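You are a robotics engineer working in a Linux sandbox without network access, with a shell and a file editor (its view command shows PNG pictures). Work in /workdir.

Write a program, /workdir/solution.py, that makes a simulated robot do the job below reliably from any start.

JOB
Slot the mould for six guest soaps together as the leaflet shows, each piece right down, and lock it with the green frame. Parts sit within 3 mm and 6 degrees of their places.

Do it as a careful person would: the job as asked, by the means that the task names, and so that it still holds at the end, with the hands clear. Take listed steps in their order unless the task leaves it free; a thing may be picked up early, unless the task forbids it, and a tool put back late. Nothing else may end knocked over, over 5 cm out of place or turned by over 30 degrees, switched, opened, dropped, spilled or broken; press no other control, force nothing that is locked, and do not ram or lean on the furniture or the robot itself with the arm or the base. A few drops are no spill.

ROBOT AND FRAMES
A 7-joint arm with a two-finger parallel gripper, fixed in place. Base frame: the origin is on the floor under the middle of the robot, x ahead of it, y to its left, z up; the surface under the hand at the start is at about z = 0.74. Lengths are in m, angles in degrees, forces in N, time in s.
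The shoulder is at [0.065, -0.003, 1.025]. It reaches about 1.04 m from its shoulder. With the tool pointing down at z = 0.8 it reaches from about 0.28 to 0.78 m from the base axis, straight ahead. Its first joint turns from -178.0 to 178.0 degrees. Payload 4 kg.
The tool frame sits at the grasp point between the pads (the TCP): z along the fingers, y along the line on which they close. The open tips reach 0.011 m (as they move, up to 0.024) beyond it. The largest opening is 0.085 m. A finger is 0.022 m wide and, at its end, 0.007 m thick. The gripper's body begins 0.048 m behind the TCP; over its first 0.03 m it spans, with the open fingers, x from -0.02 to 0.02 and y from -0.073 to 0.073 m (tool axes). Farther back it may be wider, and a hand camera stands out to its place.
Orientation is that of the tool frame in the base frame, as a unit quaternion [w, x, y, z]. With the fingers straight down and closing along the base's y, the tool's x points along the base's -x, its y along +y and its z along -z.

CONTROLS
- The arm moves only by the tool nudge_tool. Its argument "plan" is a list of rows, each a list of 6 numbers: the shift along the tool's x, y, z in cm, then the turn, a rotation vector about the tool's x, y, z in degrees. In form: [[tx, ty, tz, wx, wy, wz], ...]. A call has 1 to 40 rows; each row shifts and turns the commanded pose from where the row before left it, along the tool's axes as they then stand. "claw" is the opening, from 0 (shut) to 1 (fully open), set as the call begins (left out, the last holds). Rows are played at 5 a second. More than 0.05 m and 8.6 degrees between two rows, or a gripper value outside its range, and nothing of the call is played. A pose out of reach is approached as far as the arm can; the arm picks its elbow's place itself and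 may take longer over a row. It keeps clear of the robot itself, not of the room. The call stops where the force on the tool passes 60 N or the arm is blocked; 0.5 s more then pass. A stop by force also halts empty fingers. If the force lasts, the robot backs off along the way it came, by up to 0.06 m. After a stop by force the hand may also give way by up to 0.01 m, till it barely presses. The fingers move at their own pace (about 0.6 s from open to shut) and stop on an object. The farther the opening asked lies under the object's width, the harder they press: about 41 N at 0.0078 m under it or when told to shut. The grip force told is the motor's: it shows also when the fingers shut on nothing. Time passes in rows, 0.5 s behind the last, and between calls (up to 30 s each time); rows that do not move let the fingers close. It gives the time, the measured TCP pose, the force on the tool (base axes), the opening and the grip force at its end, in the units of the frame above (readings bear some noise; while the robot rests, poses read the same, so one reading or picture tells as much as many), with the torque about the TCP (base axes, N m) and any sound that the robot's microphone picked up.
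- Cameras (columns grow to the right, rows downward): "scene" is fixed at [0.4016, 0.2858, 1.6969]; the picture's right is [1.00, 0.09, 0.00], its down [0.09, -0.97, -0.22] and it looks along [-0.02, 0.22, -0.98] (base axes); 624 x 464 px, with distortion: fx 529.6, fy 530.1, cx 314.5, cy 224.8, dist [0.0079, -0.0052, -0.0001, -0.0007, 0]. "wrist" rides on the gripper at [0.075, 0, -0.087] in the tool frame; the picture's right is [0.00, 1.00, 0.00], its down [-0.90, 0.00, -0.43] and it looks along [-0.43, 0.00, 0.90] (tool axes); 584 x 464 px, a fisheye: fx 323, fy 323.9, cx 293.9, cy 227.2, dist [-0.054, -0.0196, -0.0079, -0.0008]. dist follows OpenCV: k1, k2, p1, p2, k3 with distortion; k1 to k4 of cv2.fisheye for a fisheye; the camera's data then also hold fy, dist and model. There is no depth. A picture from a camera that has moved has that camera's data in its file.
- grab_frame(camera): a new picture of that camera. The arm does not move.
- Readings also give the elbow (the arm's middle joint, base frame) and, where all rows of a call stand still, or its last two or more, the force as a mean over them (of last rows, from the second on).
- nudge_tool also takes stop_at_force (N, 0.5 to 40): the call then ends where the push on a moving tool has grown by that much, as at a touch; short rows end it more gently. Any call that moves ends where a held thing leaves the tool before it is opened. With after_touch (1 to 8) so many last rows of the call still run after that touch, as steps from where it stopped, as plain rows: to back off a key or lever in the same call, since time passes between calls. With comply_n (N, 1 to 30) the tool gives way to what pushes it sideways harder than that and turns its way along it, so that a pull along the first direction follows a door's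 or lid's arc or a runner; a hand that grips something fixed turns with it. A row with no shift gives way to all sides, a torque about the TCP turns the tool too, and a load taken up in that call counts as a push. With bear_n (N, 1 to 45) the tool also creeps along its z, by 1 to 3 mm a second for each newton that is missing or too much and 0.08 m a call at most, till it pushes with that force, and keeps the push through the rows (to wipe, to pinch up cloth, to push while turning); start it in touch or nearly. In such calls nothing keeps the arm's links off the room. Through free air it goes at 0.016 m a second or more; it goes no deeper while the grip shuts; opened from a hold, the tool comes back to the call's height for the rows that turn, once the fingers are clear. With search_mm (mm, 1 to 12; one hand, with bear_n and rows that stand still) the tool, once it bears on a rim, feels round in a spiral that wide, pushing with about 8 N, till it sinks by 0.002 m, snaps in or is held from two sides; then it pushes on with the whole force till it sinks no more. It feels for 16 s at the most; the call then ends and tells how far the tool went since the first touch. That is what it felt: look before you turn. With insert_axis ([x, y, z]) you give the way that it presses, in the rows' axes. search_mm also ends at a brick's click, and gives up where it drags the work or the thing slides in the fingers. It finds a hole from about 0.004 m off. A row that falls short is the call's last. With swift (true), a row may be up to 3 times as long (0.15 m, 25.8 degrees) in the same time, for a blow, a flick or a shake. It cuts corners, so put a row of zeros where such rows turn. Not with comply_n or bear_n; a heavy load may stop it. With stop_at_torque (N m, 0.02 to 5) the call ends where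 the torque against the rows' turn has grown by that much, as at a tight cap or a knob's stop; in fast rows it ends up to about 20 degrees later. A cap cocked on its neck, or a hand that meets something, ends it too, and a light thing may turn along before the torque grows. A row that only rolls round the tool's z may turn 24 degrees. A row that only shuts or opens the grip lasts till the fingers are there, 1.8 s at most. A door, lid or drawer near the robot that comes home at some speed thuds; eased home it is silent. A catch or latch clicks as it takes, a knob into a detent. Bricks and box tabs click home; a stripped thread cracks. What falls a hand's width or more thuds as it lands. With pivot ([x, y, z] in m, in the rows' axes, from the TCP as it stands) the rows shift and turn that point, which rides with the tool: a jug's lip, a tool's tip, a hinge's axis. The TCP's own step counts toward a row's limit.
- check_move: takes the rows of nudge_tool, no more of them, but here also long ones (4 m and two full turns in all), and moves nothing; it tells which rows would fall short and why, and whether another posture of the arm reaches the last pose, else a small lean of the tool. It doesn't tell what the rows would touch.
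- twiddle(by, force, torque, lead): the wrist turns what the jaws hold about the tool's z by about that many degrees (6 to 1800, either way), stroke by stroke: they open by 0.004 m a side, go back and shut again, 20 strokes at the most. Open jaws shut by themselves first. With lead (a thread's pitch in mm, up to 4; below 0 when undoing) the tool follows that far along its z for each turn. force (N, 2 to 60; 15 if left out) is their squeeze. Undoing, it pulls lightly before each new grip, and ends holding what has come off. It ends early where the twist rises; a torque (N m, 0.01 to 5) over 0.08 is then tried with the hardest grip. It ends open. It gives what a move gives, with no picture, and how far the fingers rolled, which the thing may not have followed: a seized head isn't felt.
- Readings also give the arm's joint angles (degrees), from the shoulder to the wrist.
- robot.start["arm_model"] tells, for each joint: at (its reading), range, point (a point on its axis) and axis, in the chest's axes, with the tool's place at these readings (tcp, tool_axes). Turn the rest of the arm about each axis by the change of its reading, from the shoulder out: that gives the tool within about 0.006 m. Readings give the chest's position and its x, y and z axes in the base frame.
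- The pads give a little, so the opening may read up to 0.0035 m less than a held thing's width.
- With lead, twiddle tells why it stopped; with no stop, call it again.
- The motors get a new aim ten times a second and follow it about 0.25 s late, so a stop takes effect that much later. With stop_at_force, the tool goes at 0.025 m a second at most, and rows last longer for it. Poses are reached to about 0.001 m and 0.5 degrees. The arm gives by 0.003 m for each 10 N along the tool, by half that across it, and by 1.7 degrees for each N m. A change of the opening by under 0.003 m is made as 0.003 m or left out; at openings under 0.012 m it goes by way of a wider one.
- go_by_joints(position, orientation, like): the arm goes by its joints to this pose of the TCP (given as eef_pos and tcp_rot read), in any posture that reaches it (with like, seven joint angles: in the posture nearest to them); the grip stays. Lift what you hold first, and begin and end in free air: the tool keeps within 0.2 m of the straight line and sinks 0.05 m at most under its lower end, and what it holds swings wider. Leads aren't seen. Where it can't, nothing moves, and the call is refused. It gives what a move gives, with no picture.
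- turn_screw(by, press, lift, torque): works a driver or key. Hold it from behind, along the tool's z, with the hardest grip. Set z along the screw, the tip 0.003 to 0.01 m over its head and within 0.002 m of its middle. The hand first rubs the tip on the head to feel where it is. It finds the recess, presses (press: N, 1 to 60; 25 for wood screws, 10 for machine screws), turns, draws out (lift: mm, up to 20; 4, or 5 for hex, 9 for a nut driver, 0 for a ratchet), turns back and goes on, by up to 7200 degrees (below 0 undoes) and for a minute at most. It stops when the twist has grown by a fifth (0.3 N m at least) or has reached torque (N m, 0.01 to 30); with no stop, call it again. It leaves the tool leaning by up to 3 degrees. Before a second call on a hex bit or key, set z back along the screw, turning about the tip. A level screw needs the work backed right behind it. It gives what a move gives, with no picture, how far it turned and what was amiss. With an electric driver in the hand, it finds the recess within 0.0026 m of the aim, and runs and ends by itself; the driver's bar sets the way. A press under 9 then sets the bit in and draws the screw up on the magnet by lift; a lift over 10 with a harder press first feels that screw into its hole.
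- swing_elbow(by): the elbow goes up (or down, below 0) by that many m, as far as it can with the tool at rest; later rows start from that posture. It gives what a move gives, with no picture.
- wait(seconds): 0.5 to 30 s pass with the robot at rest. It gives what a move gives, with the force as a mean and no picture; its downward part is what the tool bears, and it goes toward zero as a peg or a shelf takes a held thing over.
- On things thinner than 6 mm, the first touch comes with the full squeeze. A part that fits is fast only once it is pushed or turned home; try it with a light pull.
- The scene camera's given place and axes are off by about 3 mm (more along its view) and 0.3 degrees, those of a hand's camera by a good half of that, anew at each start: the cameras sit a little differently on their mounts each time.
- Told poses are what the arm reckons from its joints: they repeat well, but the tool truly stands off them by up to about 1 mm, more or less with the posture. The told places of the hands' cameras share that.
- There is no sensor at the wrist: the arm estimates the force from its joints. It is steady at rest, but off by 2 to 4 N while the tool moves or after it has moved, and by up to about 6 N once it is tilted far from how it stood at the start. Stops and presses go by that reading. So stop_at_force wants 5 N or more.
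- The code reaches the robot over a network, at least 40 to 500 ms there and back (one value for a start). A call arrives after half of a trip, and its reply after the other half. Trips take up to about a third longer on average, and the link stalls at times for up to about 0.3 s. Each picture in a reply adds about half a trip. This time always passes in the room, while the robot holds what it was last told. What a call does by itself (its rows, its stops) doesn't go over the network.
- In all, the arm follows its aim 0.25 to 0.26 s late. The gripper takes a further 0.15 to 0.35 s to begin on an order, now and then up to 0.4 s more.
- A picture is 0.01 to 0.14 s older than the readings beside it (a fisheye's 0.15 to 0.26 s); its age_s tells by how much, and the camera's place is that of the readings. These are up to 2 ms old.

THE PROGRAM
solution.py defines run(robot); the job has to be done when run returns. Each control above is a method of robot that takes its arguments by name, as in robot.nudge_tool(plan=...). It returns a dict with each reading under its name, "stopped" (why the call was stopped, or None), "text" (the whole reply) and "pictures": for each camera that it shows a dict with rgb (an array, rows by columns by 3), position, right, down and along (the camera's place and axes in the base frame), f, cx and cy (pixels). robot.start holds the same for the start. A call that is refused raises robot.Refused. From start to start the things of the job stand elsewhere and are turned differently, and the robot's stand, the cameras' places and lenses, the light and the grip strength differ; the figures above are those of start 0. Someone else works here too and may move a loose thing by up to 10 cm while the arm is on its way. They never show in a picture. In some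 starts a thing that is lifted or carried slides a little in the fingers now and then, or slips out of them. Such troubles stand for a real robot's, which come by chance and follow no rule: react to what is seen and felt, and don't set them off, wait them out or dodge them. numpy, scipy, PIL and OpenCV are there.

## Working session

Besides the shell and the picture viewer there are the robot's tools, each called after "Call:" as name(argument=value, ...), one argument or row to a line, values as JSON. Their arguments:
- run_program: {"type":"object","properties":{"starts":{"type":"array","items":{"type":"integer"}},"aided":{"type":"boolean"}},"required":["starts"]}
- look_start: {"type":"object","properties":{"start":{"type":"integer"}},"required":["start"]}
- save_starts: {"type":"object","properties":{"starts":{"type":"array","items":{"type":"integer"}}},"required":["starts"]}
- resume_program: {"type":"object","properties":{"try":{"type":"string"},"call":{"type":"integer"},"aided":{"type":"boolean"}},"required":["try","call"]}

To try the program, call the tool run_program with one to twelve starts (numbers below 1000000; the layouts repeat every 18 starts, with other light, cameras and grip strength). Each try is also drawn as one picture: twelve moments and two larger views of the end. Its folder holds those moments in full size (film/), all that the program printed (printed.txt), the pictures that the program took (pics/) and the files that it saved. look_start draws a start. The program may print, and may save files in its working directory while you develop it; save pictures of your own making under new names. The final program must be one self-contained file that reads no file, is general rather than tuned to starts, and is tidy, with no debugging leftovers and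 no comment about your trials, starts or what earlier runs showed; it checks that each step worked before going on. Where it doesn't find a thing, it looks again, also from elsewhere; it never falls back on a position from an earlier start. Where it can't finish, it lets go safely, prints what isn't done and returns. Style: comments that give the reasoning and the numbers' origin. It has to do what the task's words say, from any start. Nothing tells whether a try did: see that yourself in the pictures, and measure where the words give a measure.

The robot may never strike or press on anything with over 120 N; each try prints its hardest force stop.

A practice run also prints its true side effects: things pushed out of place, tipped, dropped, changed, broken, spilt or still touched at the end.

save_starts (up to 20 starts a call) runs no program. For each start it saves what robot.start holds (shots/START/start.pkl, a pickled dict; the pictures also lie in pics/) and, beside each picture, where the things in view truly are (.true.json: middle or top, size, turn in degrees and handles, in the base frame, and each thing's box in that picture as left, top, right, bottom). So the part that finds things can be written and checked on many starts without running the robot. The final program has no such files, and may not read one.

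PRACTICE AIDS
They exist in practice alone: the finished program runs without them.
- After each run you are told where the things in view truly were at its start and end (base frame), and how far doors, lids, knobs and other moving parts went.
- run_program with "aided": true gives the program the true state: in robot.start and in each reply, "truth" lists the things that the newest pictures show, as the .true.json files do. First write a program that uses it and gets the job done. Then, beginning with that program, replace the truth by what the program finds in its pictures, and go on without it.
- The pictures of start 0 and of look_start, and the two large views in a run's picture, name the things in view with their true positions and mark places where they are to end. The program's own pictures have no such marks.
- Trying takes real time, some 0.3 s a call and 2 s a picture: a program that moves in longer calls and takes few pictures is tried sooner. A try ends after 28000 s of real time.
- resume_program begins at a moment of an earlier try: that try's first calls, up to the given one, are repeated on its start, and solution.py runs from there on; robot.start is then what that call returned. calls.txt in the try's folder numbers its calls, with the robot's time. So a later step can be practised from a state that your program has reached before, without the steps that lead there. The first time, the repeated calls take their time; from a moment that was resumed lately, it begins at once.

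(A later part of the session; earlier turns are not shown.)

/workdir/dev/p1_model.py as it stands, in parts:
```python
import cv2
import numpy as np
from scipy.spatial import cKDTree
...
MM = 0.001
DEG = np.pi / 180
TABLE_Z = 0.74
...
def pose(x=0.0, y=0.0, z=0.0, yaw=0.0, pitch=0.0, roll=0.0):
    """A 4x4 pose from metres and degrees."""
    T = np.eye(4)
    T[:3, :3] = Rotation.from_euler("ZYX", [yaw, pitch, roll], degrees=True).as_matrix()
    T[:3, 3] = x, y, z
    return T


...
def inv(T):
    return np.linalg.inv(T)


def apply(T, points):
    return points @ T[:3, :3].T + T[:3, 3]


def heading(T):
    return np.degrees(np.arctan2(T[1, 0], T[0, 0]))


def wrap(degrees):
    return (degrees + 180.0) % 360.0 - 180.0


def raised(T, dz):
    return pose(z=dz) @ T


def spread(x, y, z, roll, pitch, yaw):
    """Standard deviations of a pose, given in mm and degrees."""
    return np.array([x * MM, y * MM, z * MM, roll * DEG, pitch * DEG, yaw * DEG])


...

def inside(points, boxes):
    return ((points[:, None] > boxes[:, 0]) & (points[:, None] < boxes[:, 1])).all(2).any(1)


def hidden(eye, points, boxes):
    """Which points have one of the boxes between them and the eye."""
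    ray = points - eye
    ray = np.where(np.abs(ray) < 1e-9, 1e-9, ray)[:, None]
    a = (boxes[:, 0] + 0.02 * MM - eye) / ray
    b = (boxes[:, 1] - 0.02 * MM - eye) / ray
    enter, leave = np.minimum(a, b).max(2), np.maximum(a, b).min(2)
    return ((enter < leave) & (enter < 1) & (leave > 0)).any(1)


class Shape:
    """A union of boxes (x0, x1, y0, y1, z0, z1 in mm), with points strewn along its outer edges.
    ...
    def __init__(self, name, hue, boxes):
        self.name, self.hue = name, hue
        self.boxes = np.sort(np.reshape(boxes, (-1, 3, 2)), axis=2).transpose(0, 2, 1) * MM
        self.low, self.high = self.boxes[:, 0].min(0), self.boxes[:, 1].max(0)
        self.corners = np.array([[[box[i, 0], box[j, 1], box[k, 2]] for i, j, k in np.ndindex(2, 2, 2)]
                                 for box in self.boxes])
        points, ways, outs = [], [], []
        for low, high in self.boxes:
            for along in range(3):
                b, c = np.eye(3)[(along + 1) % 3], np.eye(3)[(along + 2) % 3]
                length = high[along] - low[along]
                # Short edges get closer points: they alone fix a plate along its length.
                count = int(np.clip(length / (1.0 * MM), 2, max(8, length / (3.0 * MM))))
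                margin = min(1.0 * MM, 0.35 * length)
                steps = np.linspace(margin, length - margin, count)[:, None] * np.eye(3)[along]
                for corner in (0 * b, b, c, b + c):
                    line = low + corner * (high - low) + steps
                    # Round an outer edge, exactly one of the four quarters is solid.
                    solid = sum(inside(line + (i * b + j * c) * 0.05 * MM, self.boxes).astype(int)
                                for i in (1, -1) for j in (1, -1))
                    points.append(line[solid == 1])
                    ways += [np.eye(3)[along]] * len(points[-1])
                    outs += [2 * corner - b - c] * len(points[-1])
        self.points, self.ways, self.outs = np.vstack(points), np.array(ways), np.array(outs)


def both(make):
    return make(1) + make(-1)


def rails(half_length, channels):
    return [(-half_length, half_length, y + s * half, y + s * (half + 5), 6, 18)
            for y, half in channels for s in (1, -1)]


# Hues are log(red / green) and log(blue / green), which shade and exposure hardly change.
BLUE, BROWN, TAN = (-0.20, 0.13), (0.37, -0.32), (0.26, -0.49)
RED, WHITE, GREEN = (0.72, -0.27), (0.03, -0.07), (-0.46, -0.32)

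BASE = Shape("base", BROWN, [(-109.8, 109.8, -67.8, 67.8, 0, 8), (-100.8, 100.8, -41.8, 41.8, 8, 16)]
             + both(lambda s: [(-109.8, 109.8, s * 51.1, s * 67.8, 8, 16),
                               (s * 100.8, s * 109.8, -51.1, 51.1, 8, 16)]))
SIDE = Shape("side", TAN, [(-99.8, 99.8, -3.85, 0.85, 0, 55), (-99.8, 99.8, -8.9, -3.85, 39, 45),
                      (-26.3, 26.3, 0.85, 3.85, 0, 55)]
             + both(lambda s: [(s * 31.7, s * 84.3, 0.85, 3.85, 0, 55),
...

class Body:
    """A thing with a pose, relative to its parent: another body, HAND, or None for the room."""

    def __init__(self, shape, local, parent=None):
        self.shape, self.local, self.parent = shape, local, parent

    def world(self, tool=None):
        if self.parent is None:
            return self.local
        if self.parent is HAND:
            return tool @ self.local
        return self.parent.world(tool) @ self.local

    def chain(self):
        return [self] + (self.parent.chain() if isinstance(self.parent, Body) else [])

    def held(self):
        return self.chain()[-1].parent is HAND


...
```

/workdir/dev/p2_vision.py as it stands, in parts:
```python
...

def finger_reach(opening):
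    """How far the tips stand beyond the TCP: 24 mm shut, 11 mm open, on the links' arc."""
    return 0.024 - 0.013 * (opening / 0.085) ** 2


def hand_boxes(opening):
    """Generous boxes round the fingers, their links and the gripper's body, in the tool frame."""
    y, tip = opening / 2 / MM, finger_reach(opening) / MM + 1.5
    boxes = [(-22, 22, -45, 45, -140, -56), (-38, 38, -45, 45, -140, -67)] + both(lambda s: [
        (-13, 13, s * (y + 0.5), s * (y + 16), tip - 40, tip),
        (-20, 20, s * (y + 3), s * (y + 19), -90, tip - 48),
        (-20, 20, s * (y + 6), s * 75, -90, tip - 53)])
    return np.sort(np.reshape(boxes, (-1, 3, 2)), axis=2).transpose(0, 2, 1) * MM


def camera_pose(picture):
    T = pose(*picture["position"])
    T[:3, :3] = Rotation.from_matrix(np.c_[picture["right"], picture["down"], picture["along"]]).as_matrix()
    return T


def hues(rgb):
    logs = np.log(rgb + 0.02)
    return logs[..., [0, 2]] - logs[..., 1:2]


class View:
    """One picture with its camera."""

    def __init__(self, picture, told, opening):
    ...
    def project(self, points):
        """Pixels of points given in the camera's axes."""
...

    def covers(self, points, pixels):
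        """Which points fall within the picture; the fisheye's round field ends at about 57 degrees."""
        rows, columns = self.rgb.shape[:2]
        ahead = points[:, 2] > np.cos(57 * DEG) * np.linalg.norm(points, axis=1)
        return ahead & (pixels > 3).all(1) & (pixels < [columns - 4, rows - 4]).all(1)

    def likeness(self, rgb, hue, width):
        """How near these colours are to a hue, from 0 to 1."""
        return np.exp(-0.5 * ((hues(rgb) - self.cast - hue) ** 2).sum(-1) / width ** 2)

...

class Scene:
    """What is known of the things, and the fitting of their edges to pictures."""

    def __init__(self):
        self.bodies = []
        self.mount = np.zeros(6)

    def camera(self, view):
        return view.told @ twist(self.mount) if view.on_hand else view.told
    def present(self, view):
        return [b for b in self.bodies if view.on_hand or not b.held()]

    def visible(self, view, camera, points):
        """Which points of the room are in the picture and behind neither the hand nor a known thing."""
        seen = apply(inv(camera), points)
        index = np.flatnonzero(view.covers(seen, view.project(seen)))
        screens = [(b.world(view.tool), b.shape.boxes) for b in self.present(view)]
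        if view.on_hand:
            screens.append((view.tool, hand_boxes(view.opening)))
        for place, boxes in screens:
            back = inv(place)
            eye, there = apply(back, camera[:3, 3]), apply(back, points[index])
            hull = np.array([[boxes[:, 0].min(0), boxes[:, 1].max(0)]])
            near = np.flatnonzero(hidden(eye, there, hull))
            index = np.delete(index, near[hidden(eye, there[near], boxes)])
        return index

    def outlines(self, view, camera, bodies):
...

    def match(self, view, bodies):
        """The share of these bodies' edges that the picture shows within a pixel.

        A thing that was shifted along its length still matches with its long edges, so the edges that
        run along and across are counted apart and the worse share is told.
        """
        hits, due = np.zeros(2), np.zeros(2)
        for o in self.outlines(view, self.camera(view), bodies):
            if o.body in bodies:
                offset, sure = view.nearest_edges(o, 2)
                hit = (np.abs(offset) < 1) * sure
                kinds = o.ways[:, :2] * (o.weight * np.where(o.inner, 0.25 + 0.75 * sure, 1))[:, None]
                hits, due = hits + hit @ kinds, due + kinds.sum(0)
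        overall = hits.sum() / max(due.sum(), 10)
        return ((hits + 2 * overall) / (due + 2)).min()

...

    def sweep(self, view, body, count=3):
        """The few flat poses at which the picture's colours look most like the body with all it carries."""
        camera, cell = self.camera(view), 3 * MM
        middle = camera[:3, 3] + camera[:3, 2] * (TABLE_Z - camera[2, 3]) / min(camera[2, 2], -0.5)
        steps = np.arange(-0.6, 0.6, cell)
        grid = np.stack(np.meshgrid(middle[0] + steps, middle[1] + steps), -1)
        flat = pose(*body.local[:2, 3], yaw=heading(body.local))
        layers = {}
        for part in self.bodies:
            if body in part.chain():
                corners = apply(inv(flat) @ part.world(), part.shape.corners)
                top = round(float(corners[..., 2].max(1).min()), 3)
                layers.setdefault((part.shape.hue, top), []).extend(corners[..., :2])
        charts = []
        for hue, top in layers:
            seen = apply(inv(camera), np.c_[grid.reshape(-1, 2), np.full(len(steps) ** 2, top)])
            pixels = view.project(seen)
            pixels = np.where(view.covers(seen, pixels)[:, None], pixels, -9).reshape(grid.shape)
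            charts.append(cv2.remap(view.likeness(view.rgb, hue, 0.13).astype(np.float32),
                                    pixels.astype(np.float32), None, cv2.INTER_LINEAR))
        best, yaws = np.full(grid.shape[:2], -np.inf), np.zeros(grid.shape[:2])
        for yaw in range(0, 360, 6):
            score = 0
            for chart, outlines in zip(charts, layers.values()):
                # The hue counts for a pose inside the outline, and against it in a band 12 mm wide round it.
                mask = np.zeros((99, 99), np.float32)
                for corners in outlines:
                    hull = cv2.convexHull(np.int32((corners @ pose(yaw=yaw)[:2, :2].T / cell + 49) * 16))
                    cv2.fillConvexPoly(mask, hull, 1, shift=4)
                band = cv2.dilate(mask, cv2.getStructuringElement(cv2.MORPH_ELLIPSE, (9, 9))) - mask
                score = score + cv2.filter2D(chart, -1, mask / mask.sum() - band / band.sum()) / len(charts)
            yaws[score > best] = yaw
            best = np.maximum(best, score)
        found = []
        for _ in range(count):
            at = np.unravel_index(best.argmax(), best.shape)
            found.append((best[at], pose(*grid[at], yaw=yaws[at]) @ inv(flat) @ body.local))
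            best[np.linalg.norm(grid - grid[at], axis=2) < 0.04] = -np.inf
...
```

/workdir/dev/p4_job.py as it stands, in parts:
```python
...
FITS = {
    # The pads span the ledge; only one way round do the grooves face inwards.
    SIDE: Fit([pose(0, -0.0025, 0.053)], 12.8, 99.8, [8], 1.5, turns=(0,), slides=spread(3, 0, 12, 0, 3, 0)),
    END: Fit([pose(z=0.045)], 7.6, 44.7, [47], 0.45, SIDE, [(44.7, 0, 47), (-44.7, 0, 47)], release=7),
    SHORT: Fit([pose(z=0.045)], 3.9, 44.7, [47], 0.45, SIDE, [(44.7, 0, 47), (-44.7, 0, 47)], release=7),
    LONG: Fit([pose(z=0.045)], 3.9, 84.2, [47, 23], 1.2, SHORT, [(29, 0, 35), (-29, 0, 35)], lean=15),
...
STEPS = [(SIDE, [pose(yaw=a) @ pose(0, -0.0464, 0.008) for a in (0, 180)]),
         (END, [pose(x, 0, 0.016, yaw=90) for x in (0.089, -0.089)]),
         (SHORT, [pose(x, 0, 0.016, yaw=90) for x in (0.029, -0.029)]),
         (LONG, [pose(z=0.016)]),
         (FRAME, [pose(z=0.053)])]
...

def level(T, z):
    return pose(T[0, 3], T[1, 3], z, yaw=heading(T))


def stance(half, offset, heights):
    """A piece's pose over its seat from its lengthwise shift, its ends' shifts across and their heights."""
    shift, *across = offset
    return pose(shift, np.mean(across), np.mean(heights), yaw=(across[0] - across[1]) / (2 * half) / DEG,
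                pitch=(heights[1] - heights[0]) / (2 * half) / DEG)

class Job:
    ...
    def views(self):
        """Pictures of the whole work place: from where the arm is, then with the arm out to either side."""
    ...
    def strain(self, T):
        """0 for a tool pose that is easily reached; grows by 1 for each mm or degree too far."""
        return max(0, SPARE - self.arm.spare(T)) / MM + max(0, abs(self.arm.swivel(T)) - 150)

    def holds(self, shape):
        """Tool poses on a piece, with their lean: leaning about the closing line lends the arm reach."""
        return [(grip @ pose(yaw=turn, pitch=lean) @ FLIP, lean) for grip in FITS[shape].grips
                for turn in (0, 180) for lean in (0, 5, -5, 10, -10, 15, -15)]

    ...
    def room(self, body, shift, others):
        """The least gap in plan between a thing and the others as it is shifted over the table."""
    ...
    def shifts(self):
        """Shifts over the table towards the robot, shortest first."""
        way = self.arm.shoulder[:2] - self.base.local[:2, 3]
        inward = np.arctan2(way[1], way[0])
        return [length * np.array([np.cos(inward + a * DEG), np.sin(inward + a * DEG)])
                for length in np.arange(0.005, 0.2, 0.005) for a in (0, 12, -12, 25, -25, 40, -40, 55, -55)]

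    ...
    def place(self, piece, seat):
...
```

View /workdir/runs/018_start12/film.png

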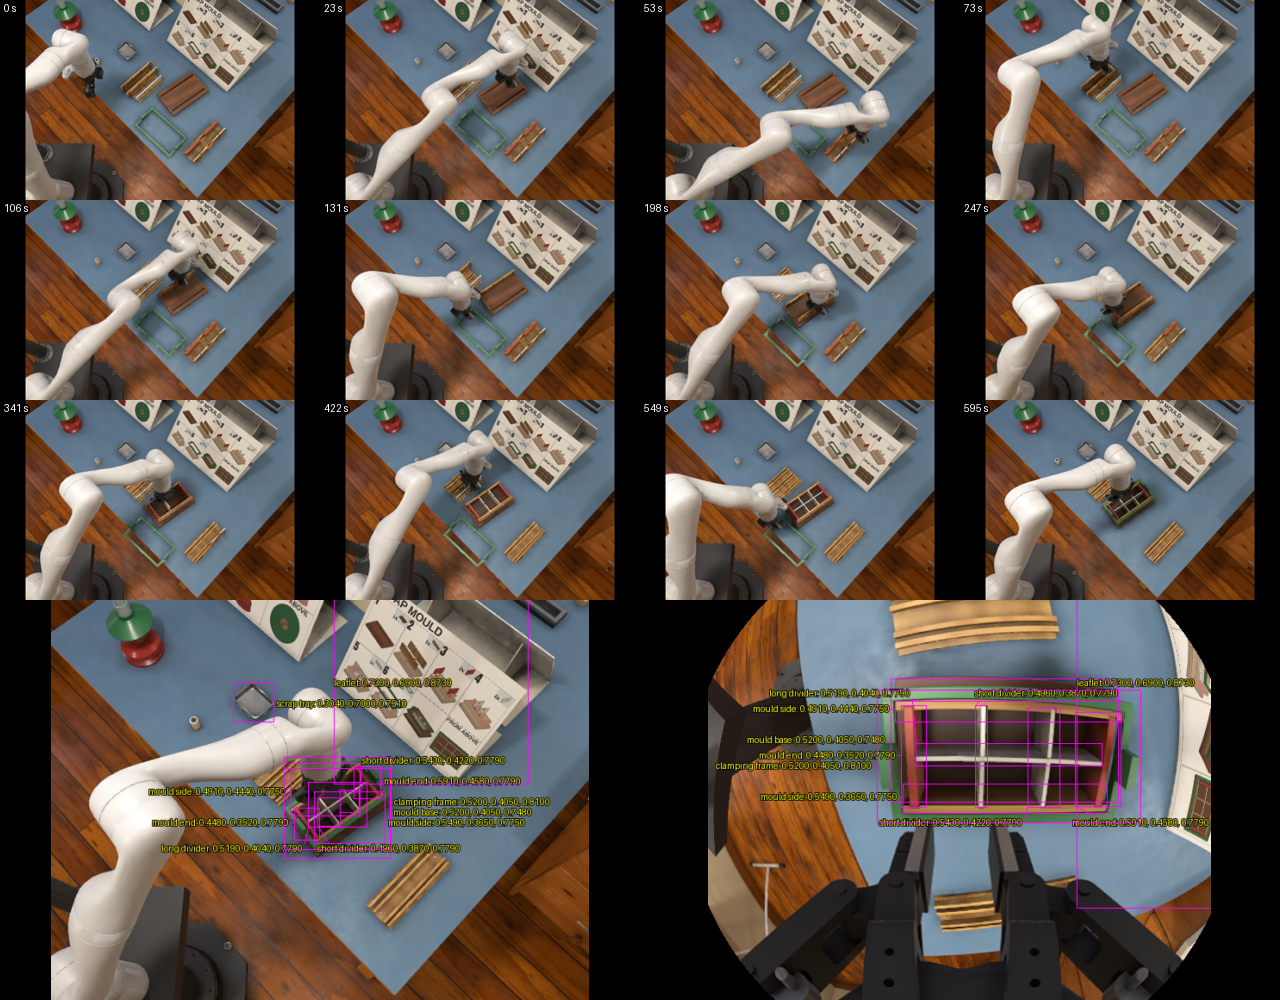

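```bash
cd /workdir; cat > dev/t12.py <<'EOF'
import sys
for f in ('p1_model','p2_vision','p3_arm','dbg','p4_job'): exec(open(f'/workdir/dev/{f}.py').read())
class R:
    Refused=Exception
def world(n):
    r=R(); r.start=pickle.load(open(f'/workdir/shots/{n}/start.pkl','rb')); j=Job(r)
    T=json.load(open(glob.glob(f'/workdir/shots/{n}/pics/*scene.true.json')[0]))
    T=T if isinstance(T,list) else T['things']
    g=lambda name:[t for t in T if t['name']==name]
    b=g('mould base')[0]; j.base.local=pose(*b['centre'][:2],.74,b['yaw'])
    f=g('clamping frame')[0]; j.frame.local=pose(*f['centre'][:2],.74,f['yaw'])
    l=np.array(g('long divider')[0]['centre'][:2]); ss=sorted([np.array(t['centre'][:2]) for t in g('mould side')],key=lambda c:np.linalg.norm(c-l))
    d=l-ss[0]; yaw=np.degrees(np.arctan2(d[1],d[0]))-90
    j.racks[0].local=pose(*l,.74,yaw)@pose(y=-.044)
    e=np.mean([t['centre'][:2] for t in g('mould end')],0); s=np.mean([t['centre'][:2] for t in g('short divider')],0); d=s-e
    j.racks[1].local=pose(*(e+s)/2,.74,np.degrees(np.arctan2(d[1],d[0]))-90)
    for p in j.pieces[:-1]: p.local,p.parent=p.world(),None
    return j,r,T
if __name__=='__main__':
  for n in range(18):
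    try: j,r,T=world(n)
    except Exception as e: print(n,'ERR',e); continue
    p=r.start['pictures']['scene']; v=View(p,camera_pose(p),.085)
    # table edge along 45 deg through the frame
    u=np.array([1,1])/2**.5; w=np.array([-1,1])/2**.5
    fa,fb=j.frame.local[:2,3]@u,j.frame.local[:2,3]@w
    A=np.arange(.3,.7,.002); best=[]
    for db in np.arange(-.2,.2,.02):
        P=np.c_[A[:,None]*u+(fb+db)*w,np.full(len(A),.74)]; px=v.project(apply(inv(v.told),P)).astype(np.float32)
        L=cv2.remap(v.likeness(v.rgb,BLUE,.13).astype(np.float32),px[None],None,1)[0]>0.5
        L=np.convolve(L,np.ones(4),'valid')==4
        if L.any(): best.append(A[L.argmax()])
    edge=np.percentile(best,30)
    ab=lambda b:'%.3f %+.3f %+4.0f'%(b.local[:2,3]@u,b.local[:2,3]@w,wrap(2*(heading(b.local)+45))/2)
    res=[]
    for ml in (0,10,15):
        def oor(place): return max([0]+[min(j.strain(raised(place@seat@hold,FITS[s].rims[0]+.015)) for hold,lean in j.holds(s) if abs(lean)<=ml) for s,ss in STEPS for seat in ss])
        fixed=[b for b in j.scene.bodies if b not in (j.base,j.frame)]
        if oor(j.base.local)<2: res.append('   -      '); continue
        sh=next((s for s in j.shifts() if oor(pose(*s)@j.base.local)==0 and j.room(j.base,s,fixed)>.004),None)
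        res.append('%3.0f(%+4.0f) '%(np.linalg.norm(sh)*1e3,j.room(j.base,sh,[j.frame])*1e3))
    print('%2d'%n,'edge %.3f'%edge,'| base',ab(j.base),'| frame',ab(j.frame),'| L',ab(j.racks[0])[:12],'| S',ab(j.racks[1])[:12],'|',*res)
  print(j.arm.span,j.arm.shoulder,j.arm.hand_length)
EOF
python3 dev/t12.py
```

```text
 0 edge 0.442 | base 0.735 +0.019  +14 | frame 0.549 +0.008   +3 | L 0.640 +0.236 | S 0.640 -0.180 |  35(  +2)   25( +12)   25( +12) 
 1 edge 0.448 | base 0.745 -0.049   +6 | frame 0.544 -0.014  -10 | L 0.640 +0.185 | S 0.640 -0.230 |  40(  +7)   35( +12)   35( +12) 
 2 edge 0.300 | base 0.577 +0.018  -12 | frame 0.378 +0.004   +7 | L 0.489 +0.236 | S 0.490 -0.180 |    -          -          -      
 3 edge 0.392 | base 0.699 -0.135  +26 | frame 0.504 -0.117   -2 | L 0.590 +0.085 | S 0.590 -0.330 |  15(  +9)     -          -      
 4 edge 0.300 | base 0.589 -0.071   -4 | frame 0.388 -0.088  -15 | L 0.490 +0.135 | S 0.490 -0.280 |    -          -          -      
 5 edge 0.340 | base 0.655 -0.026  -20 | frame 0.455 -0.001   -2 | L 0.540 +0.185 | S 0.540 -0.230 |    -          -          -      
 6 edge 0.342 | base 0.655 -0.141  +15 | frame 0.472 -0.134   -3 | L 0.540 +0.085 | S 0.540 -0.330 |    -          -          -      
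 7 edge 0.390 | base 0.692 -0.124  -21 | frame 0.469 -0.127   +0 | L 0.590 +0.085 | S 0.590 -0.330 |    -          -          -      
 8 edge 0.394 | base 0.702 -0.015  -85 | frame 0.488 +0.017   +7 | L 0.590 +0.235 | S 0.590 -0.180 |  45(  -8)   45(  -8)   45(  -8) 
 9 edge 0.342 | base 0.639 -0.095  -21 | frame 0.459 -0.074   +0 | L 0.540 +0.135 | S 0.540 -0.280 |    -          -          -      
10 edge 0.442 | base 0.761 +0.007  +13 | frame 0.561 +0.039   +8 | L 0.640 +0.236 | S 0.640 -0.180 |  60(  -4)   50(  +6)   50(  +6) 
11 edge 0.394 | base 0.709 -0.120   -5 | frame 0.529 -0.144  -12 | L 0.590 +0.085 | S 0.590 -0.330 |  10( +24)   10( +24)   10( +24) 
12 edge 0.448 | base 0.747 -0.088  +81 | frame 0.532 -0.150   +3 | L 0.640 +0.086 | S 0.640 -0.330 |  90( -53)   90( -53)   90( -53) 
13 edge 0.342 | base 0.644 +0.021   +4 | frame 0.455 +0.015  +19 | L 0.540 +0.235 | S 0.540 -0.180 |    -          -          -      
14 edge 0.448 | base 0.755 -0.085   -5 | frame 0.545 -0.084   +5 | L 0.640 +0.135 | S 0.640 -0.280 |  50( +13)   50( +13)   50( +13) 
15 edge 0.438 | base 0.751 -0.122  -13 | frame 0.555 -0.115   -6 | L 0.640 +0.086 | S 0.640 -0.330 |  50(  +4)   45(  +9)   45(  +9) 
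16 edge 0.391 | base 0.668 -0.118   +5 | frame 0.479 -0.109   +1 | L 0.590 +0.085 | S 0.590 -0.330 |    -          -          -      
17 edge 0.448 | base 0.736 -0.156   -4 | frame 0.541 -0.176   -8 | L 0.640 +0.035 | S 0.640 -0.380 |  40( +17)   40( +17)   35( +21) 
0.7352800808560116 [0.06 0.   1.02] 0.30950003231017603
```

```bash
cd /workdir; cp -r dev dev_old18; python3 - <<'EOF'
def edit(p, pairs):
    s=open(p).read()
    for a,b in pairs:
        assert s.count(a)==1,(p,s.count(a),a); s=s.replace(a,b)
    open(p,'w').write(s)
edit('/workdir/dev/p1_model.py',[
('import cv2\n','from itertools import chain, islice, product\n\nimport cv2\n'),
('''def spread(x,''','''def level(T, z):
    return pose(T[0, 3], T[1, 3], z, yaw=heading(T))


def angle(a, b):
    return np.degrees(np.arctan2(np.linalg.norm(np.cross(a, b)), np.dot(a, b)))


def spread(x,'''),
('''def inside(points, boxes):
    return ((points[:, None] > boxes[:, 0]) & (points[:, None] < boxes[:, 1])).all(2).any(1)


def hidden(eye, points, boxes):
    """Which points have one of the boxes between them and the eye."""
    ray = points - eye
    ray = np.where(np.abs(ray) < 1e-9, 1e-9, ray)[:, None]
    a = (boxes[:, 0] + 0.02 * MM - eye) / ray
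    b = (boxes[:, 1] - 0.02 * MM - eye) / ray
    enter, leave = np.minimum(a, b).max(2), np.maximum(a, b).min(2)
    return ((enter < leave) & (enter < 1) & (leave > 0)).any(1)
''','''def inside(points, boxes, margin=0.0):
    return ((points[:, None] > boxes[:, 0] - margin) & (points[:, None] < boxes[:, 1] + margin)).all(2).any(1)


def entry(eye, rays, boxes):
    """At what multiple of its length each ray from the eye enters a box; infinite if it misses them all."""
    rays = np.where(np.abs(rays) < 1e-9, 1e-9, rays)[:, None]
    a = (boxes[:, 0] + 0.02 * MM - eye) / rays
    b = (boxes[:, 1] - 0.02 * MM - eye) / rays
    enter, leave = np.minimum(a, b).max(2), np.maximum(a, b).min(2)
    return np.where((enter < leave) & (leave > 0), enter, np.inf).min(1)
'''),
('''        self.corners = np''','''        self.hull, self.middle = np.array([[self.low, self.high]]), (self.low + self.high) / 2
        self.corners = np'''),
('''        self.points, self.ways, self.outs = np.vstack(points), np.array(ways), np.array(outs)
''','''        self.points, self.ways, self.outs = np.vstack(points), np.array(ways), np.array(outs)

    def holds(self, points, margin=0.0):
        """Which points lie within the shape, or within margin of it."""
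        found = inside(points, self.hull, margin)
        found[found] = inside(points[found], self.boxes, margin)
        return found

    def hit(self, place, eye, rays):
        """At what multiple of its length each ray of the room meets the shape standing at this place."""
        eye, rays = apply(inv(place), eye), rays @ place[:3, :3]
        found = entry(eye, rays, self.hull)
        found[found < np.inf] = entry(eye, rays[found < np.inf], self.boxes)
        return found


def clash(a, place_a, b, place_b, margin):
    """Whether two shapes come within margin of each other: then an edge of one passes through the other."""
    between = inv(place_b) @ place_a
    return b.holds(apply(between, a.points), margin).any() or a.holds(apply(inv(between), b.points), margin).any()
'''),
('''

class Body:''','''

def finger_reach(opening):
    """How far the tips stand beyond the TCP: 24 mm shut, 11 mm open, on the links' arc."""
    return 0.024 - 0.013 * (opening / 0.085) ** 2


@lru_cache(maxsize=None)
def gripper(opening):
    """The hand at an opening in whole mm, in the tool frame: body, wrist, camera, and the fingers, whose
    links stand farther out step by step, as the hand camera shows them."""
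    y, tip = opening / 2, finger_reach(opening * MM) / MM
    knuckle = 58 + 0.36 * y
    steps = [(11, y + 7, 0), (14, y + 17, 20), (20, y + 29, 44), (14, (y + 29 + knuckle) / 2, 60), (20, knuckle, 74)]
    return Shape("hand", None, [(-20, 20, -45, 45, -65, -48), (-45, 45, -47, 47, -300, -65), (45, 100, -25, 25, -120, -70)]
                 + both(lambda s: [(-x, x, s * y, s * out, -85, tip - back) for x, out, back in steps]))


@lru_cache(maxsize=None)
def blinkers(opening):
    """Generous boxes round what the hand hides from its camera, at an opening in whole mm."""
    y, tip = opening / 2, finger_reach(opening * MM) / MM + 1.5
    return Shape("hand", None, [(-22, 22, -45, 45, -140, -56), (-38, 38, -45, 45, -140, -67)] + both(lambda s: [
        (-13, 13, s * (y + 0.5), s * (y + 16), tip - 40, tip),
        (-20, 20, s * (y + 3), s * (y + 19), -90, tip - 48),
        (-20, 20, s * (y + 6), s * 75, -90, tip - 53)]))


class Body:'''),
('from itertools','from functools import lru_cache\nfrom itertools'),
])
s=open('/workdir/dev/p2_vision.py').read()
i,j=s.index('def finger_reach'),s.index('def camera_pose')
open('/workdir/dev/p2_vision.py','w').write(s[:i]+s[j:])
edit('/workdir/dev/p2_vision.py',[
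('''    def covers(self, points, pixels):''','''    def rays(self, pixels):
        """Unit rays of pixels in the camera's axes; the lens bends them alike all round its centre."""
        centre, angles = np.array([self.lens["cx"], self.lens["cy"]]), np.linspace(0, 62 if self.on_hand else 45, 99) * DEG
        radii = self.project(np.c_[np.sin(angles), 0 * angles, np.cos(angles)])[:, 0] - centre[0]
        out = (pixels - centre) * [1, self.lens["f"] / self.lens["fy"]]
        radius = np.linalg.norm(out, axis=1) + 1e-9
        off_axis = np.interp(radius, radii, angles)
        return np.c_[out * (np.sin(off_axis) / radius)[:, None], np.cos(off_axis)]

    def covers(self, points, pixels):'''),
('''    def visible(self, view, camera, points):
        """Which points of the room are in the picture and behind neither the hand nor a known thing."""
        seen = apply(inv(camera), points)
        index = np.flatnonzero(view.covers(seen, view.project(seen)))
        screens = [(b.world(view.tool), b.shape.boxes) for b in self.present(view)]
        if view.on_hand:
            screens.append((view.tool, hand_boxes(view.opening)))
        for place, boxes in screens:
            back = inv(place)
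            eye, there = apply(back, camera[:3, 3]), apply(back, points[index])
            hull = np.array([[boxes[:, 0].min(0), boxes[:, 1].max(0)]])
            near = np.flatnonzero(hidden(eye, there, hull))
            index = np.delete(index, near[hidden(eye, there[near], boxes)])
        return index
''','''    def screens(self, view):
        """The shapes that can hide something in a view, with their places."""
        hand = [(blinkers(round(view.opening / MM)), view.tool)] if view.on_hand else []
        return [(b.shape, b.world(view.tool)) for b in self.present(view)] + hand

    def visible(self, view, camera, points):
        """Which points of the room are in the picture and behind neither the hand nor a known thing."""
        seen, eye = apply(inv(camera), points), camera[:3, 3]
        index = np.flatnonzero(view.covers(seen, view.project(seen)))
        for shape, place in self.screens(view):
            index = index[shape.hit(place, eye, points[index] - eye) >= 1]
        return index
'''),
('''    def match(self, view, bodies):''','''    def match(self, view, bodies, ways=(0, 1)):'''),
('''        run along and across are counted apart and the worse share is told.''','''        run along two of its axes are counted apart and the worse share is told.'''),
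('o.ways[:, :2] * (o.weight','o.ways[:, ways] * (o.weight'),
('''    def sweep(self, view, body, count=3):
        """The few flat poses at which the picture's colours look most like the body with all it carries."""
        camera, cell = self.camera(view), 3 * MM
        middle = camera[:3, 3] + camera[:3, 2] * (TABLE_Z - camera[2, 3]) / min(camera[2, 2], -0.5)
        steps = np.arange(-0.6, 0.6, cell)
        grid = np.stack(np.meshgrid(middle[0] + steps, middle[1] + steps), -1)
''','''    def chart(self, view, grid, hue, z):
        """How like a hue the picture is at the nodes of a level grid."""
        seen = apply(inv(self.camera(view)), np.c_[grid.reshape(-1, 2), np.full(grid.size // 2, z)])
        pixels = view.project(seen)
        pixels = np.where(view.covers(seen, pixels)[:, None], pixels, -9).reshape(grid.shape)
        return cv2.remap(view.likeness(view.rgb, hue, 0.13).astype(np.float32), pixels.astype(np.float32), None,
                         cv2.INTER_LINEAR)

    def sweep(self, view, body, count=2):
        """The few flat poses at which the picture's colours look most like the body with all it carries."""
        camera = self.camera(view)
        grid = plan_grid(camera[:3, 3] + camera[:3, 2] * (TABLE_Z - camera[2, 3]) / min(camera[2, 2], -0.5))
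'''),
('''        charts = []
        for hue, top in layers:
            seen = apply(inv(camera), np.c_[grid.reshape(-1, 2), np.full(len(steps) ** 2, top)])
            pixels = view.project(seen)
            pixels = np.where(view.covers(seen, pixels)[:, None], pixels, -9).reshape(grid.shape)
            charts.append(cv2.remap(view.likeness(view.rgb, hue, 0.13).astype(np.float32),
                                    pixels.astype(np.float32), None, cv2.INTER_LINEAR))
''','''        charts = [self.chart(view, grid, hue, top) for hue, top in layers]
'''),
('''                mask = np.zeros((99, 99), np.float32)
                for corners in outlines:
                    hull = cv2.convexHull(np.int32((corners @ pose(yaw=yaw)[:2, :2].T / cell + 49) * 16))
                    cv2.fillConvexPoly(mask, hull, 1, shift=4)
''','''                mask = stencil(outlines, yaw)
'''),
('''class Scene:''','''CELL = 3 * MM


def plan_grid(middle):
    steps = np.arange(-0.6, 0.6, CELL)
    return np.stack(np.meshgrid(middle[0] + steps, middle[1] + steps), -1)


def stencil(outlines, yaw):
    """Convex outlines, turned by yaw and filled in on a small grid round their origin."""
    mask = np.zeros((99, 99), np.float32)
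    for corners in outlines:
        hull = cv2.convexHull(np.int32((corners @ pose(yaw=yaw)[:2, :2].T / CELL + 49) * 16))
        cv2.fillConvexPoly(mask, hull, 1, shift=4)
    return mask


class Scene:'''),
])
open('/workdir/dev/p2_vision.py','a').write('''

class Traces:
    """What a view says of a piece that has gone astray, for every second pixel.

    evidence is 1 where the colour is the piece's although something else should be seen, -1 where it is
    the colour that should be seen, and 0 where that cannot be told. depth is the way to what should be seen.
    """

    def __init__(self, scene, view, hue):
        self.view, self.camera = view, scene.camera(view)
        rgb = cv2.GaussianBlur(view.rgb, (0, 0), 1.0)[::2, ::2]
        size = rgb.shape[:2]
        pixels = 2.0 * np.indices(size)[::-1].reshape(2, -1).T
        rays = view.rays(pixels)
        self.rays = rays @ self.camera[:3, :3].T
        depth, due = np.full(len(rays), np.inf), np.tile(BLUE, (len(rays), 1))
        for shape, place in scene.screens(view):
            hit = shape.hit(place, self.camera[:3, 3], self.rays)
            due[hit < depth] = shape.hue or hue
            depth = np.minimum(depth, hit)
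        seen = hues(rgb).reshape(-1, 2) - view.cast
        own, other = np.linalg.norm(seen - hue, axis=1), np.linalg.norm(seen - due, axis=1)
        # Dark pixels have no hue to speak of, and next to a known thing of the same hue nothing is sure.
        unsure = cv2.dilate(np.uint8((due == hue).all(1)).reshape(size), np.ones((5, 5))).ravel() > 0
        allowed = (own < 0.2) & (rgb.max(2).ravel() > 0.2) & ~unsure
        self.evidence = (np.clip((other - own) / 0.12, -1, allowed) * view.covers(rays, pixels)).reshape(size)
        self.depth = depth.reshape(size)

    def patches(self):
        """For each patch of the piece's colour: its size on the table and its middle, taken as 2 cm high."""
        count, labels = cv2.connectedComponents(
            cv2.morphologyEx(np.uint8(self.evidence > 0.5), cv2.MORPH_OPEN, np.ones((2, 2))))
        eye, found = self.camera[:3, 3], []
        for label in range(1, count):
            rays = self.rays[labels.ravel() == label]
            way = (TABLE_Z + 0.02 - eye[2]) / min(rays[:, 2].mean(), -0.2)
            found.append((len(rays) * (2 * way / self.view.lens["f"]) ** 2, eye + way * rays.mean(0)))
        return [patch for patch in found if patch[0] > 100 * MM ** 2]

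    def score(self, shape, points, turns, middles):
        """For many poses: the evidence summed over the shape's silhouette, from points strewn through it."""
        seen = apply(inv(self.camera), (points @ turns.transpose(0, 2, 1) + middles[:, None]).reshape(-1, 3))
        column, row = np.clip(np.rint(self.view.project(seen) / 2).astype(int), 0, np.flip(self.depth.shape) - 1).T
        evidence = self.evidence[row, column]
        # What a known thing hides says nothing, unless it shows the piece after all.
        hidden = np.linalg.norm(seen, axis=1) > self.depth[row, column] + 2 * MM
        evidence = np.where(hidden, np.minimum(-evidence, 0) - 0.1, evidence).reshape(len(turns), -1).mean(1)
        sight = np.einsum("nij,ni->nj", turns, middles - self.camera[:3, 3])
        sizes = shape.boxes[:, 1] - shape.boxes[:, 0]
        faces = (sizes.prod(1)[:, None] / sizes).sum(0)
        return evidence * (np.abs(sight) @ faces) / np.linalg.norm(sight, axis=1) ** 3


def hunt(traces, shape, near, rng):
    """The pose, turned any way, at which a shape near this place best covers its traces in all views.

    Random poses are bred: the best twentieth of each round is copied with ever smaller changes.
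    """
    points = rng.uniform(shape.low, shape.high, (2000, 3))
    points = points[shape.holds(points)][:120] - shape.middle
    corners = shape.corners.reshape(-1, 3) - shape.middle
    count = 2000
    turns = Rotation.from_quat(rng.normal(size=(count, 4))).as_matrix()
    middles = near + rng.normal(size=(count, 3)) * [0.02, 0.02, 0.03]
    for scale in np.geomspace(1, 0.07, 14):
        # Nothing lies under the table, or higher than on top of the mould.
        lowest = (turns[:, 2] @ corners.T).min(1)
        middles[:, 2] = np.clip(middles[:, 2], TABLE_Z - lowest, TABLE_Z + 0.07 - lowest)
        order = np.argsort(-sum(t.score(shape, points, turns, middles) for t in traces))
        best = pose(*middles[order[0]])
        best[:3, :3] = turns[order[0]]
        parents, vigour = order[np.arange(count) % (count // 20)], scale * rng.uniform(0, 1, (count, 1))
        middles = middles[parents] + rng.normal(size=(count, 3)) * 0.015 * vigour
        turns = turns[parents] @ Rotation.from_rotvec(rng.normal(size=(count, 3)) * [40, 20, 20] * DEG * vigour).as_matrix()
    return best @ pose(*-shape.middle)
''')
EOF
grep -n "level\|hand_boxes\|hidden(" dev/p*.py dev/dbg.py | head -20
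```

```text
dev/p1_model.py:58:def level(T, z):
dev/p2_vision.py:28:        # Blur mixes light, not grey levels: only with the gamma undone does an edge stay in its place.
dev/p2_vision.py:74:        the contrast in grey levels. An edge with another hue on its inner side counts for less."""
dev/p2_vision.py:97:        # Grain alone gives a contrast of about 2 grey levels.
dev/p2_vision.py:292:        """How like a hue the picture is at the nodes of a level grid."""
dev/p4_job.py:66:def level(T, z):
dev/p4_job.py:100:        free = {body: (ON_TABLE, level(body.local, TABLE_Z))}
dev/p4_job.py:315:        self.scene.fit([view], {piece: (IN_RACK, level(piece.local, before[2, 3]))})
dev/p4_job.py:399:        other end clear, and levelled. Each of these steps is a light touch that a picture checks. If the
dev/p4_job.py:530:            piece.local = level(piece.local, seat[2, 3])
```

```bash
cd /workdir; ls; ls dev; wc -l dev/p*.py; cat dev/build.sh
```

```text
__pycache__
dev
dev_old14
dev_old17
dev_old18
pics
runs
shots
solution.py
start0
ba.py
base_lib.py
build.sh
dbg.py
exp.py
geo.py
p1_model.py
p2_vision.py
p3_arm.py
p4_job.py
r.py
s.sh
t1.py
t10.py
t11.py
t12.py
t2.py
t3.py
t4.py
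t5.py
t6.py
t7.py
t8.py
t9.py
v.py
  218 dev/p1_model.py
  402 dev/p2_vision.py
  169 dev/p3_arm.py
  560 dev/p4_job.py
 1349 total
#!/bin/bash
cd /workdir
if [ "$1" = final ]; then cat dev/p0_head.py dev/p1_model.py dev/p2_vision.py dev/p3_arm.py dev/p4_job.py | grep -v '#DBG' > solution.py
else cat dev/p1_model.py dev/p2_vision.py dev/p3_arm.py dev/dbg.py dev/p4_job.py > solution.py; fi
python3 -m py_compile solution.py && wc -l solution.py
```

```bash
cd /workdir; cat dev/p1_model.py
```

```text
from functools import lru_cache
from itertools import chain, islice, product

import cv2
import numpy as np
from scipy.spatial import cKDTree
from scipy.spatial.transform import Rotation

MM = 0.001
DEG = np.pi / 180
TABLE_Z = 0.74


# ---------------------------------------------------------------- poses

def pose(x=0.0, y=0.0, z=0.0, yaw=0.0, pitch=0.0, roll=0.0):
    """A 4x4 pose from metres and degrees."""
    T = np.eye(4)
    T[:3, :3] = Rotation.from_euler("ZYX", [yaw, pitch, roll], degrees=True).as_matrix()
    T[:3, 3] = x, y, z
    return T


def twist(v):
    """A 4x4 pose from a shift and a rotation vector."""
    T = np.eye(4)
    T[:3, :3] = Rotation.from_rotvec(v[3:]).as_matrix()
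    T[:3, 3] = v[:3]
    return T


def gap(A, B):
    """Shift and rotation vector that lead from pose A to pose B, in A's axes."""
    D = inv(A) @ B
    return np.r_[D[:3, 3], Rotation.from_matrix(D[:3, :3]).as_rotvec()]


def inv(T):
    return np.linalg.inv(T)


def apply(T, points):
    return points @ T[:3, :3].T + T[:3, 3]


def heading(T):
    return np.degrees(np.arctan2(T[1, 0], T[0, 0]))


def wrap(degrees):
    return (degrees + 180.0) % 360.0 - 180.0


def raised(T, dz):
    return pose(z=dz) @ T


def level(T, z):
    return pose(T[0, 3], T[1, 3], z, yaw=heading(T))


def angle(a, b):
    return np.degrees(np.arctan2(np.linalg.norm(np.cross(a, b)), np.dot(a, b)))


def spread(x, y, z, roll, pitch, yaw):
    """Standard deviations of a pose, given in mm and degrees."""
    return np.array([x * MM, y * MM, z * MM, roll * DEG, pitch * DEG, yaw * DEG])


# ---------------------------------------------------------------- the parts

def inside(points, boxes, margin=0.0):
    return ((points[:, None] > boxes[:, 0] - margin) & (points[:, None] < boxes[:, 1] + margin)).all(2).any(1)


def entry(eye, rays, boxes):
    """At what multiple of its length each ray from the eye enters a box; infinite if it misses them all."""
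    rays = np.where(np.abs(rays) < 1e-9, 1e-9, rays)[:, None]
    a = (boxes[:, 0] + 0.02 * MM - eye) / rays
    b = (boxes[:, 1] - 0.02 * MM - eye) / rays
    enter, leave = np.minimum(a, b).max(2), np.maximum(a, b).min(2)
    return np.where((enter < leave) & (leave > 0), enter, np.inf).min(1)


class Shape:
    """A union of boxes (x0, x1, y0, y1, z0, z1 in mm), with points strewn along its outer edges.

    The origin lies in the middle of the underside; x runs along the part, z points up.
    """

    def __init__(self, name, hue, boxes):
        self.name, self.hue = name, hue
        self.boxes = np.sort(np.reshape(boxes, (-1, 3, 2)), axis=2).transpose(0, 2, 1) * MM
        self.low, self.high = self.boxes[:, 0].min(0), self.boxes[:, 1].max(0)
        self.hull, self.middle = np.array([[self.low, self.high]]), (self.low + self.high) / 2
        self.corners = np.array([[[box[i, 0], box[j, 1], box[k, 2]] for i, j, k in np.ndindex(2, 2, 2)]
                                 for box in self.boxes])
        points, ways, outs = [], [], []
        for low, high in self.boxes:
            for along in range(3):
                b, c = np.eye(3)[(along + 1) % 3], np.eye(3)[(along + 2) % 3]
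                length = high[along] - low[along]
                # Short edges get closer points: they alone fix a plate along its length.
                count = int(np.clip(length / (1.0 * MM), 2, max(8, length / (3.0 * MM))))
                margin = min(1.0 * MM, 0.35 * length)
                steps = np.linspace(margin, length - margin, count)[:, None] * np.eye(3)[along]
                for corner in (0 * b, b, c, b + c):
                    line = low + corner * (high - low) + steps
                    # Round an outer edge, exactly one of the four quarters is solid.
                    solid = sum(inside(line + (i * b + j * c) * 0.05 * MM, self.boxes).astype(int)
                                for i in (1, -1) for j in (1, -1))
                    points.append(line[solid == 1])
                    ways += [np.eye(3)[along]] * len(points[-1])
                    outs += [2 * corner - b - c] * len(points[-1])
        self.points, self.ways, self.outs = np.vstack(points), np.array(ways), np.array(outs)

    def holds(self, points, margin=0.0):
        """Which points lie within the shape, or within margin of it."""
        found = inside(points, self.hull, margin)
        found[found] = inside(points[found], self.boxes, margin)
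        return found

    def hit(self, place, eye, rays):
        """At what multiple of its length each ray of the room meets the shape standing at this place."""
        eye, rays = apply(inv(place), eye), rays @ place[:3, :3]
        found = entry(eye, rays, self.hull)
        found[found < np.inf] = entry(eye, rays[found < np.inf], self.boxes)
        return found


def clash(a, place_a, b, place_b, margin):
    """Whether two shapes come within margin of each other: then an edge of one passes through the other."""
    between = inv(place_b) @ place_a
    return b.holds(apply(between, a.points), margin).any() or a.holds(apply(inv(between), b.points), margin).any()


def both(make):
    return make(1) + make(-1)


def rails(half_length, channels):
    return [(-half_length, half_length, y + s * half, y + s * (half + 5), 6, 18)
            for y, half in channels for s in (1, -1)]


# Hues are log(red / green) and log(blue / green), which shade and exposure hardly change.
BLUE, BROWN, TAN = (-0.20, 0.13), (0.37, -0.32), (0.26, -0.49)
RED, WHITE, GREEN = (0.72, -0.27), (0.03, -0.07), (-0.46, -0.32)

BASE = Shape("base", BROWN, [(-109.8, 109.8, -67.8, 67.8, 0, 8), (-100.8, 100.8, -41.8, 41.8, 8, 16)]
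             + both(lambda s: [(-109.8, 109.8, s * 51.1, s * 67.8, 8, 16),
                               (s * 100.8, s * 109.8, -51.1, 51.1, 8, 16)]))
SIDE = Shape("side", TAN, [(-99.8, 99.8, -3.85, 0.85, 0, 55), (-99.8, 99.8, -8.9, -3.85, 39, 45),
                      (-26.3, 26.3, 0.85, 3.85, 0, 55)]
             + both(lambda s: [(s * 31.7, s * 84.3, 0.85, 3.85, 0, 55),
                               (s * 93.7, s * 99.8, 0.85, 3.85, 0, 55)]))
END = Shape("end", RED, [(-44.7, 44.7, -3.8, 3.8, 0, 47)])
SHORT = Shape("short divider", WHITE, [(-44.7, 44.7, -1.95, 1.95, 0, 23)]
              + both(lambda s: [(s * 2.7, s * 44.7, -1.95, 1.95, 23, 47)]))
LONG = Shape("long divider", WHITE, [(-84.2, 84.2, -1.95, 1.95, 24.5, 47), (-26.2, 26.2, -1.95, 1.95, 0, 24.5)]
             + both(lambda s: [(s * 31.7, s * 84.2, -1.95, 1.95, 0, 24.5)]))
FRAME = Shape("frame", GREEN, both(lambda s: [(-110.7, 110.7, s * 51.5, s * 60.8, 0, 12),
                                       (s * 101.1, s * 110.7, -51.5, 51.5, 0, 12),
                                       (s * 101.1, s * 110.7, -16, 16, 12, 34)]))
LONG_RACK = Shape("rack of the long parts", TAN, [(-80, 80, -60, 60, 0, 6)]
                  + rails(80, [(-44, 5), (0, 5), (44, 3)]))
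SHORT_RACK = Shape("rack of the short parts", TAN, [(-105, 105, -36, 36, 0, 6)]
                   + rails(105, [(-23, 5), (23, 3)]))


def finger_reach(opening):
    """How far the tips stand beyond the TCP: 24 mm shut, 11 mm open, on the links' arc."""
    return 0.024 - 0.013 * (opening / 0.085) ** 2


@lru_cache(maxsize=None)
def gripper(opening):
    """The hand at an opening in whole mm, in the tool frame: body, wrist, camera, and the fingers, whose
    links stand farther out step by step, as the hand camera shows them."""
    y, tip = opening / 2, finger_reach(opening * MM) / MM
    knuckle = 58 + 0.36 * y
    steps = [(11, y + 7, 0), (14, y + 17, 20), (20, y + 29, 44), (14, (y + 29 + knuckle) / 2, 60), (20, knuckle, 74)]
    return Shape("hand", None, [(-20, 20, -45, 45, -65, -48), (-45, 45, -47, 47, -300, -65), (45, 100, -25, 25, -120, -70)]
                 + both(lambda s: [(-x, x, s * y, s * out, -85, tip - back) for x, out, back in steps]))


@lru_cache(maxsize=None)
def blinkers(opening):
    """Generous boxes round what the hand hides from its camera, at an opening in whole mm."""
    y, tip = opening / 2, finger_reach(opening * MM) / MM + 1.5
    return Shape("hand", None, [(-22, 22, -45, 45, -140, -56), (-38, 38, -45, 45, -140, -67)] + both(lambda s: [
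        (-13, 13, s * (y + 0.5), s * (y + 16), tip - 40, tip),
        (-20, 20, s * (y + 3), s * (y + 19), -90, tip - 48),
        (-20, 20, s * (y + 6), s * 75, -90, tip - 53)]))


class Body:
    """A thing with a pose, relative to its parent: another body, HAND, or None for the room."""

    def __init__(self, shape, local, parent=None):
        self.shape, self.local, self.parent = shape, local, parent

    def world(self, tool=None):
        if self.parent is None:
            return self.local
        if self.parent is HAND:
            return tool @ self.local
        return self.parent.world(tool) @ self.local

    def chain(self):
        return [self] + (self.parent.chain() if isinstance(self.parent, Body) else [])

    def held(self):
        return self.chain()[-1].parent is HAND


HAND = "hand"
```

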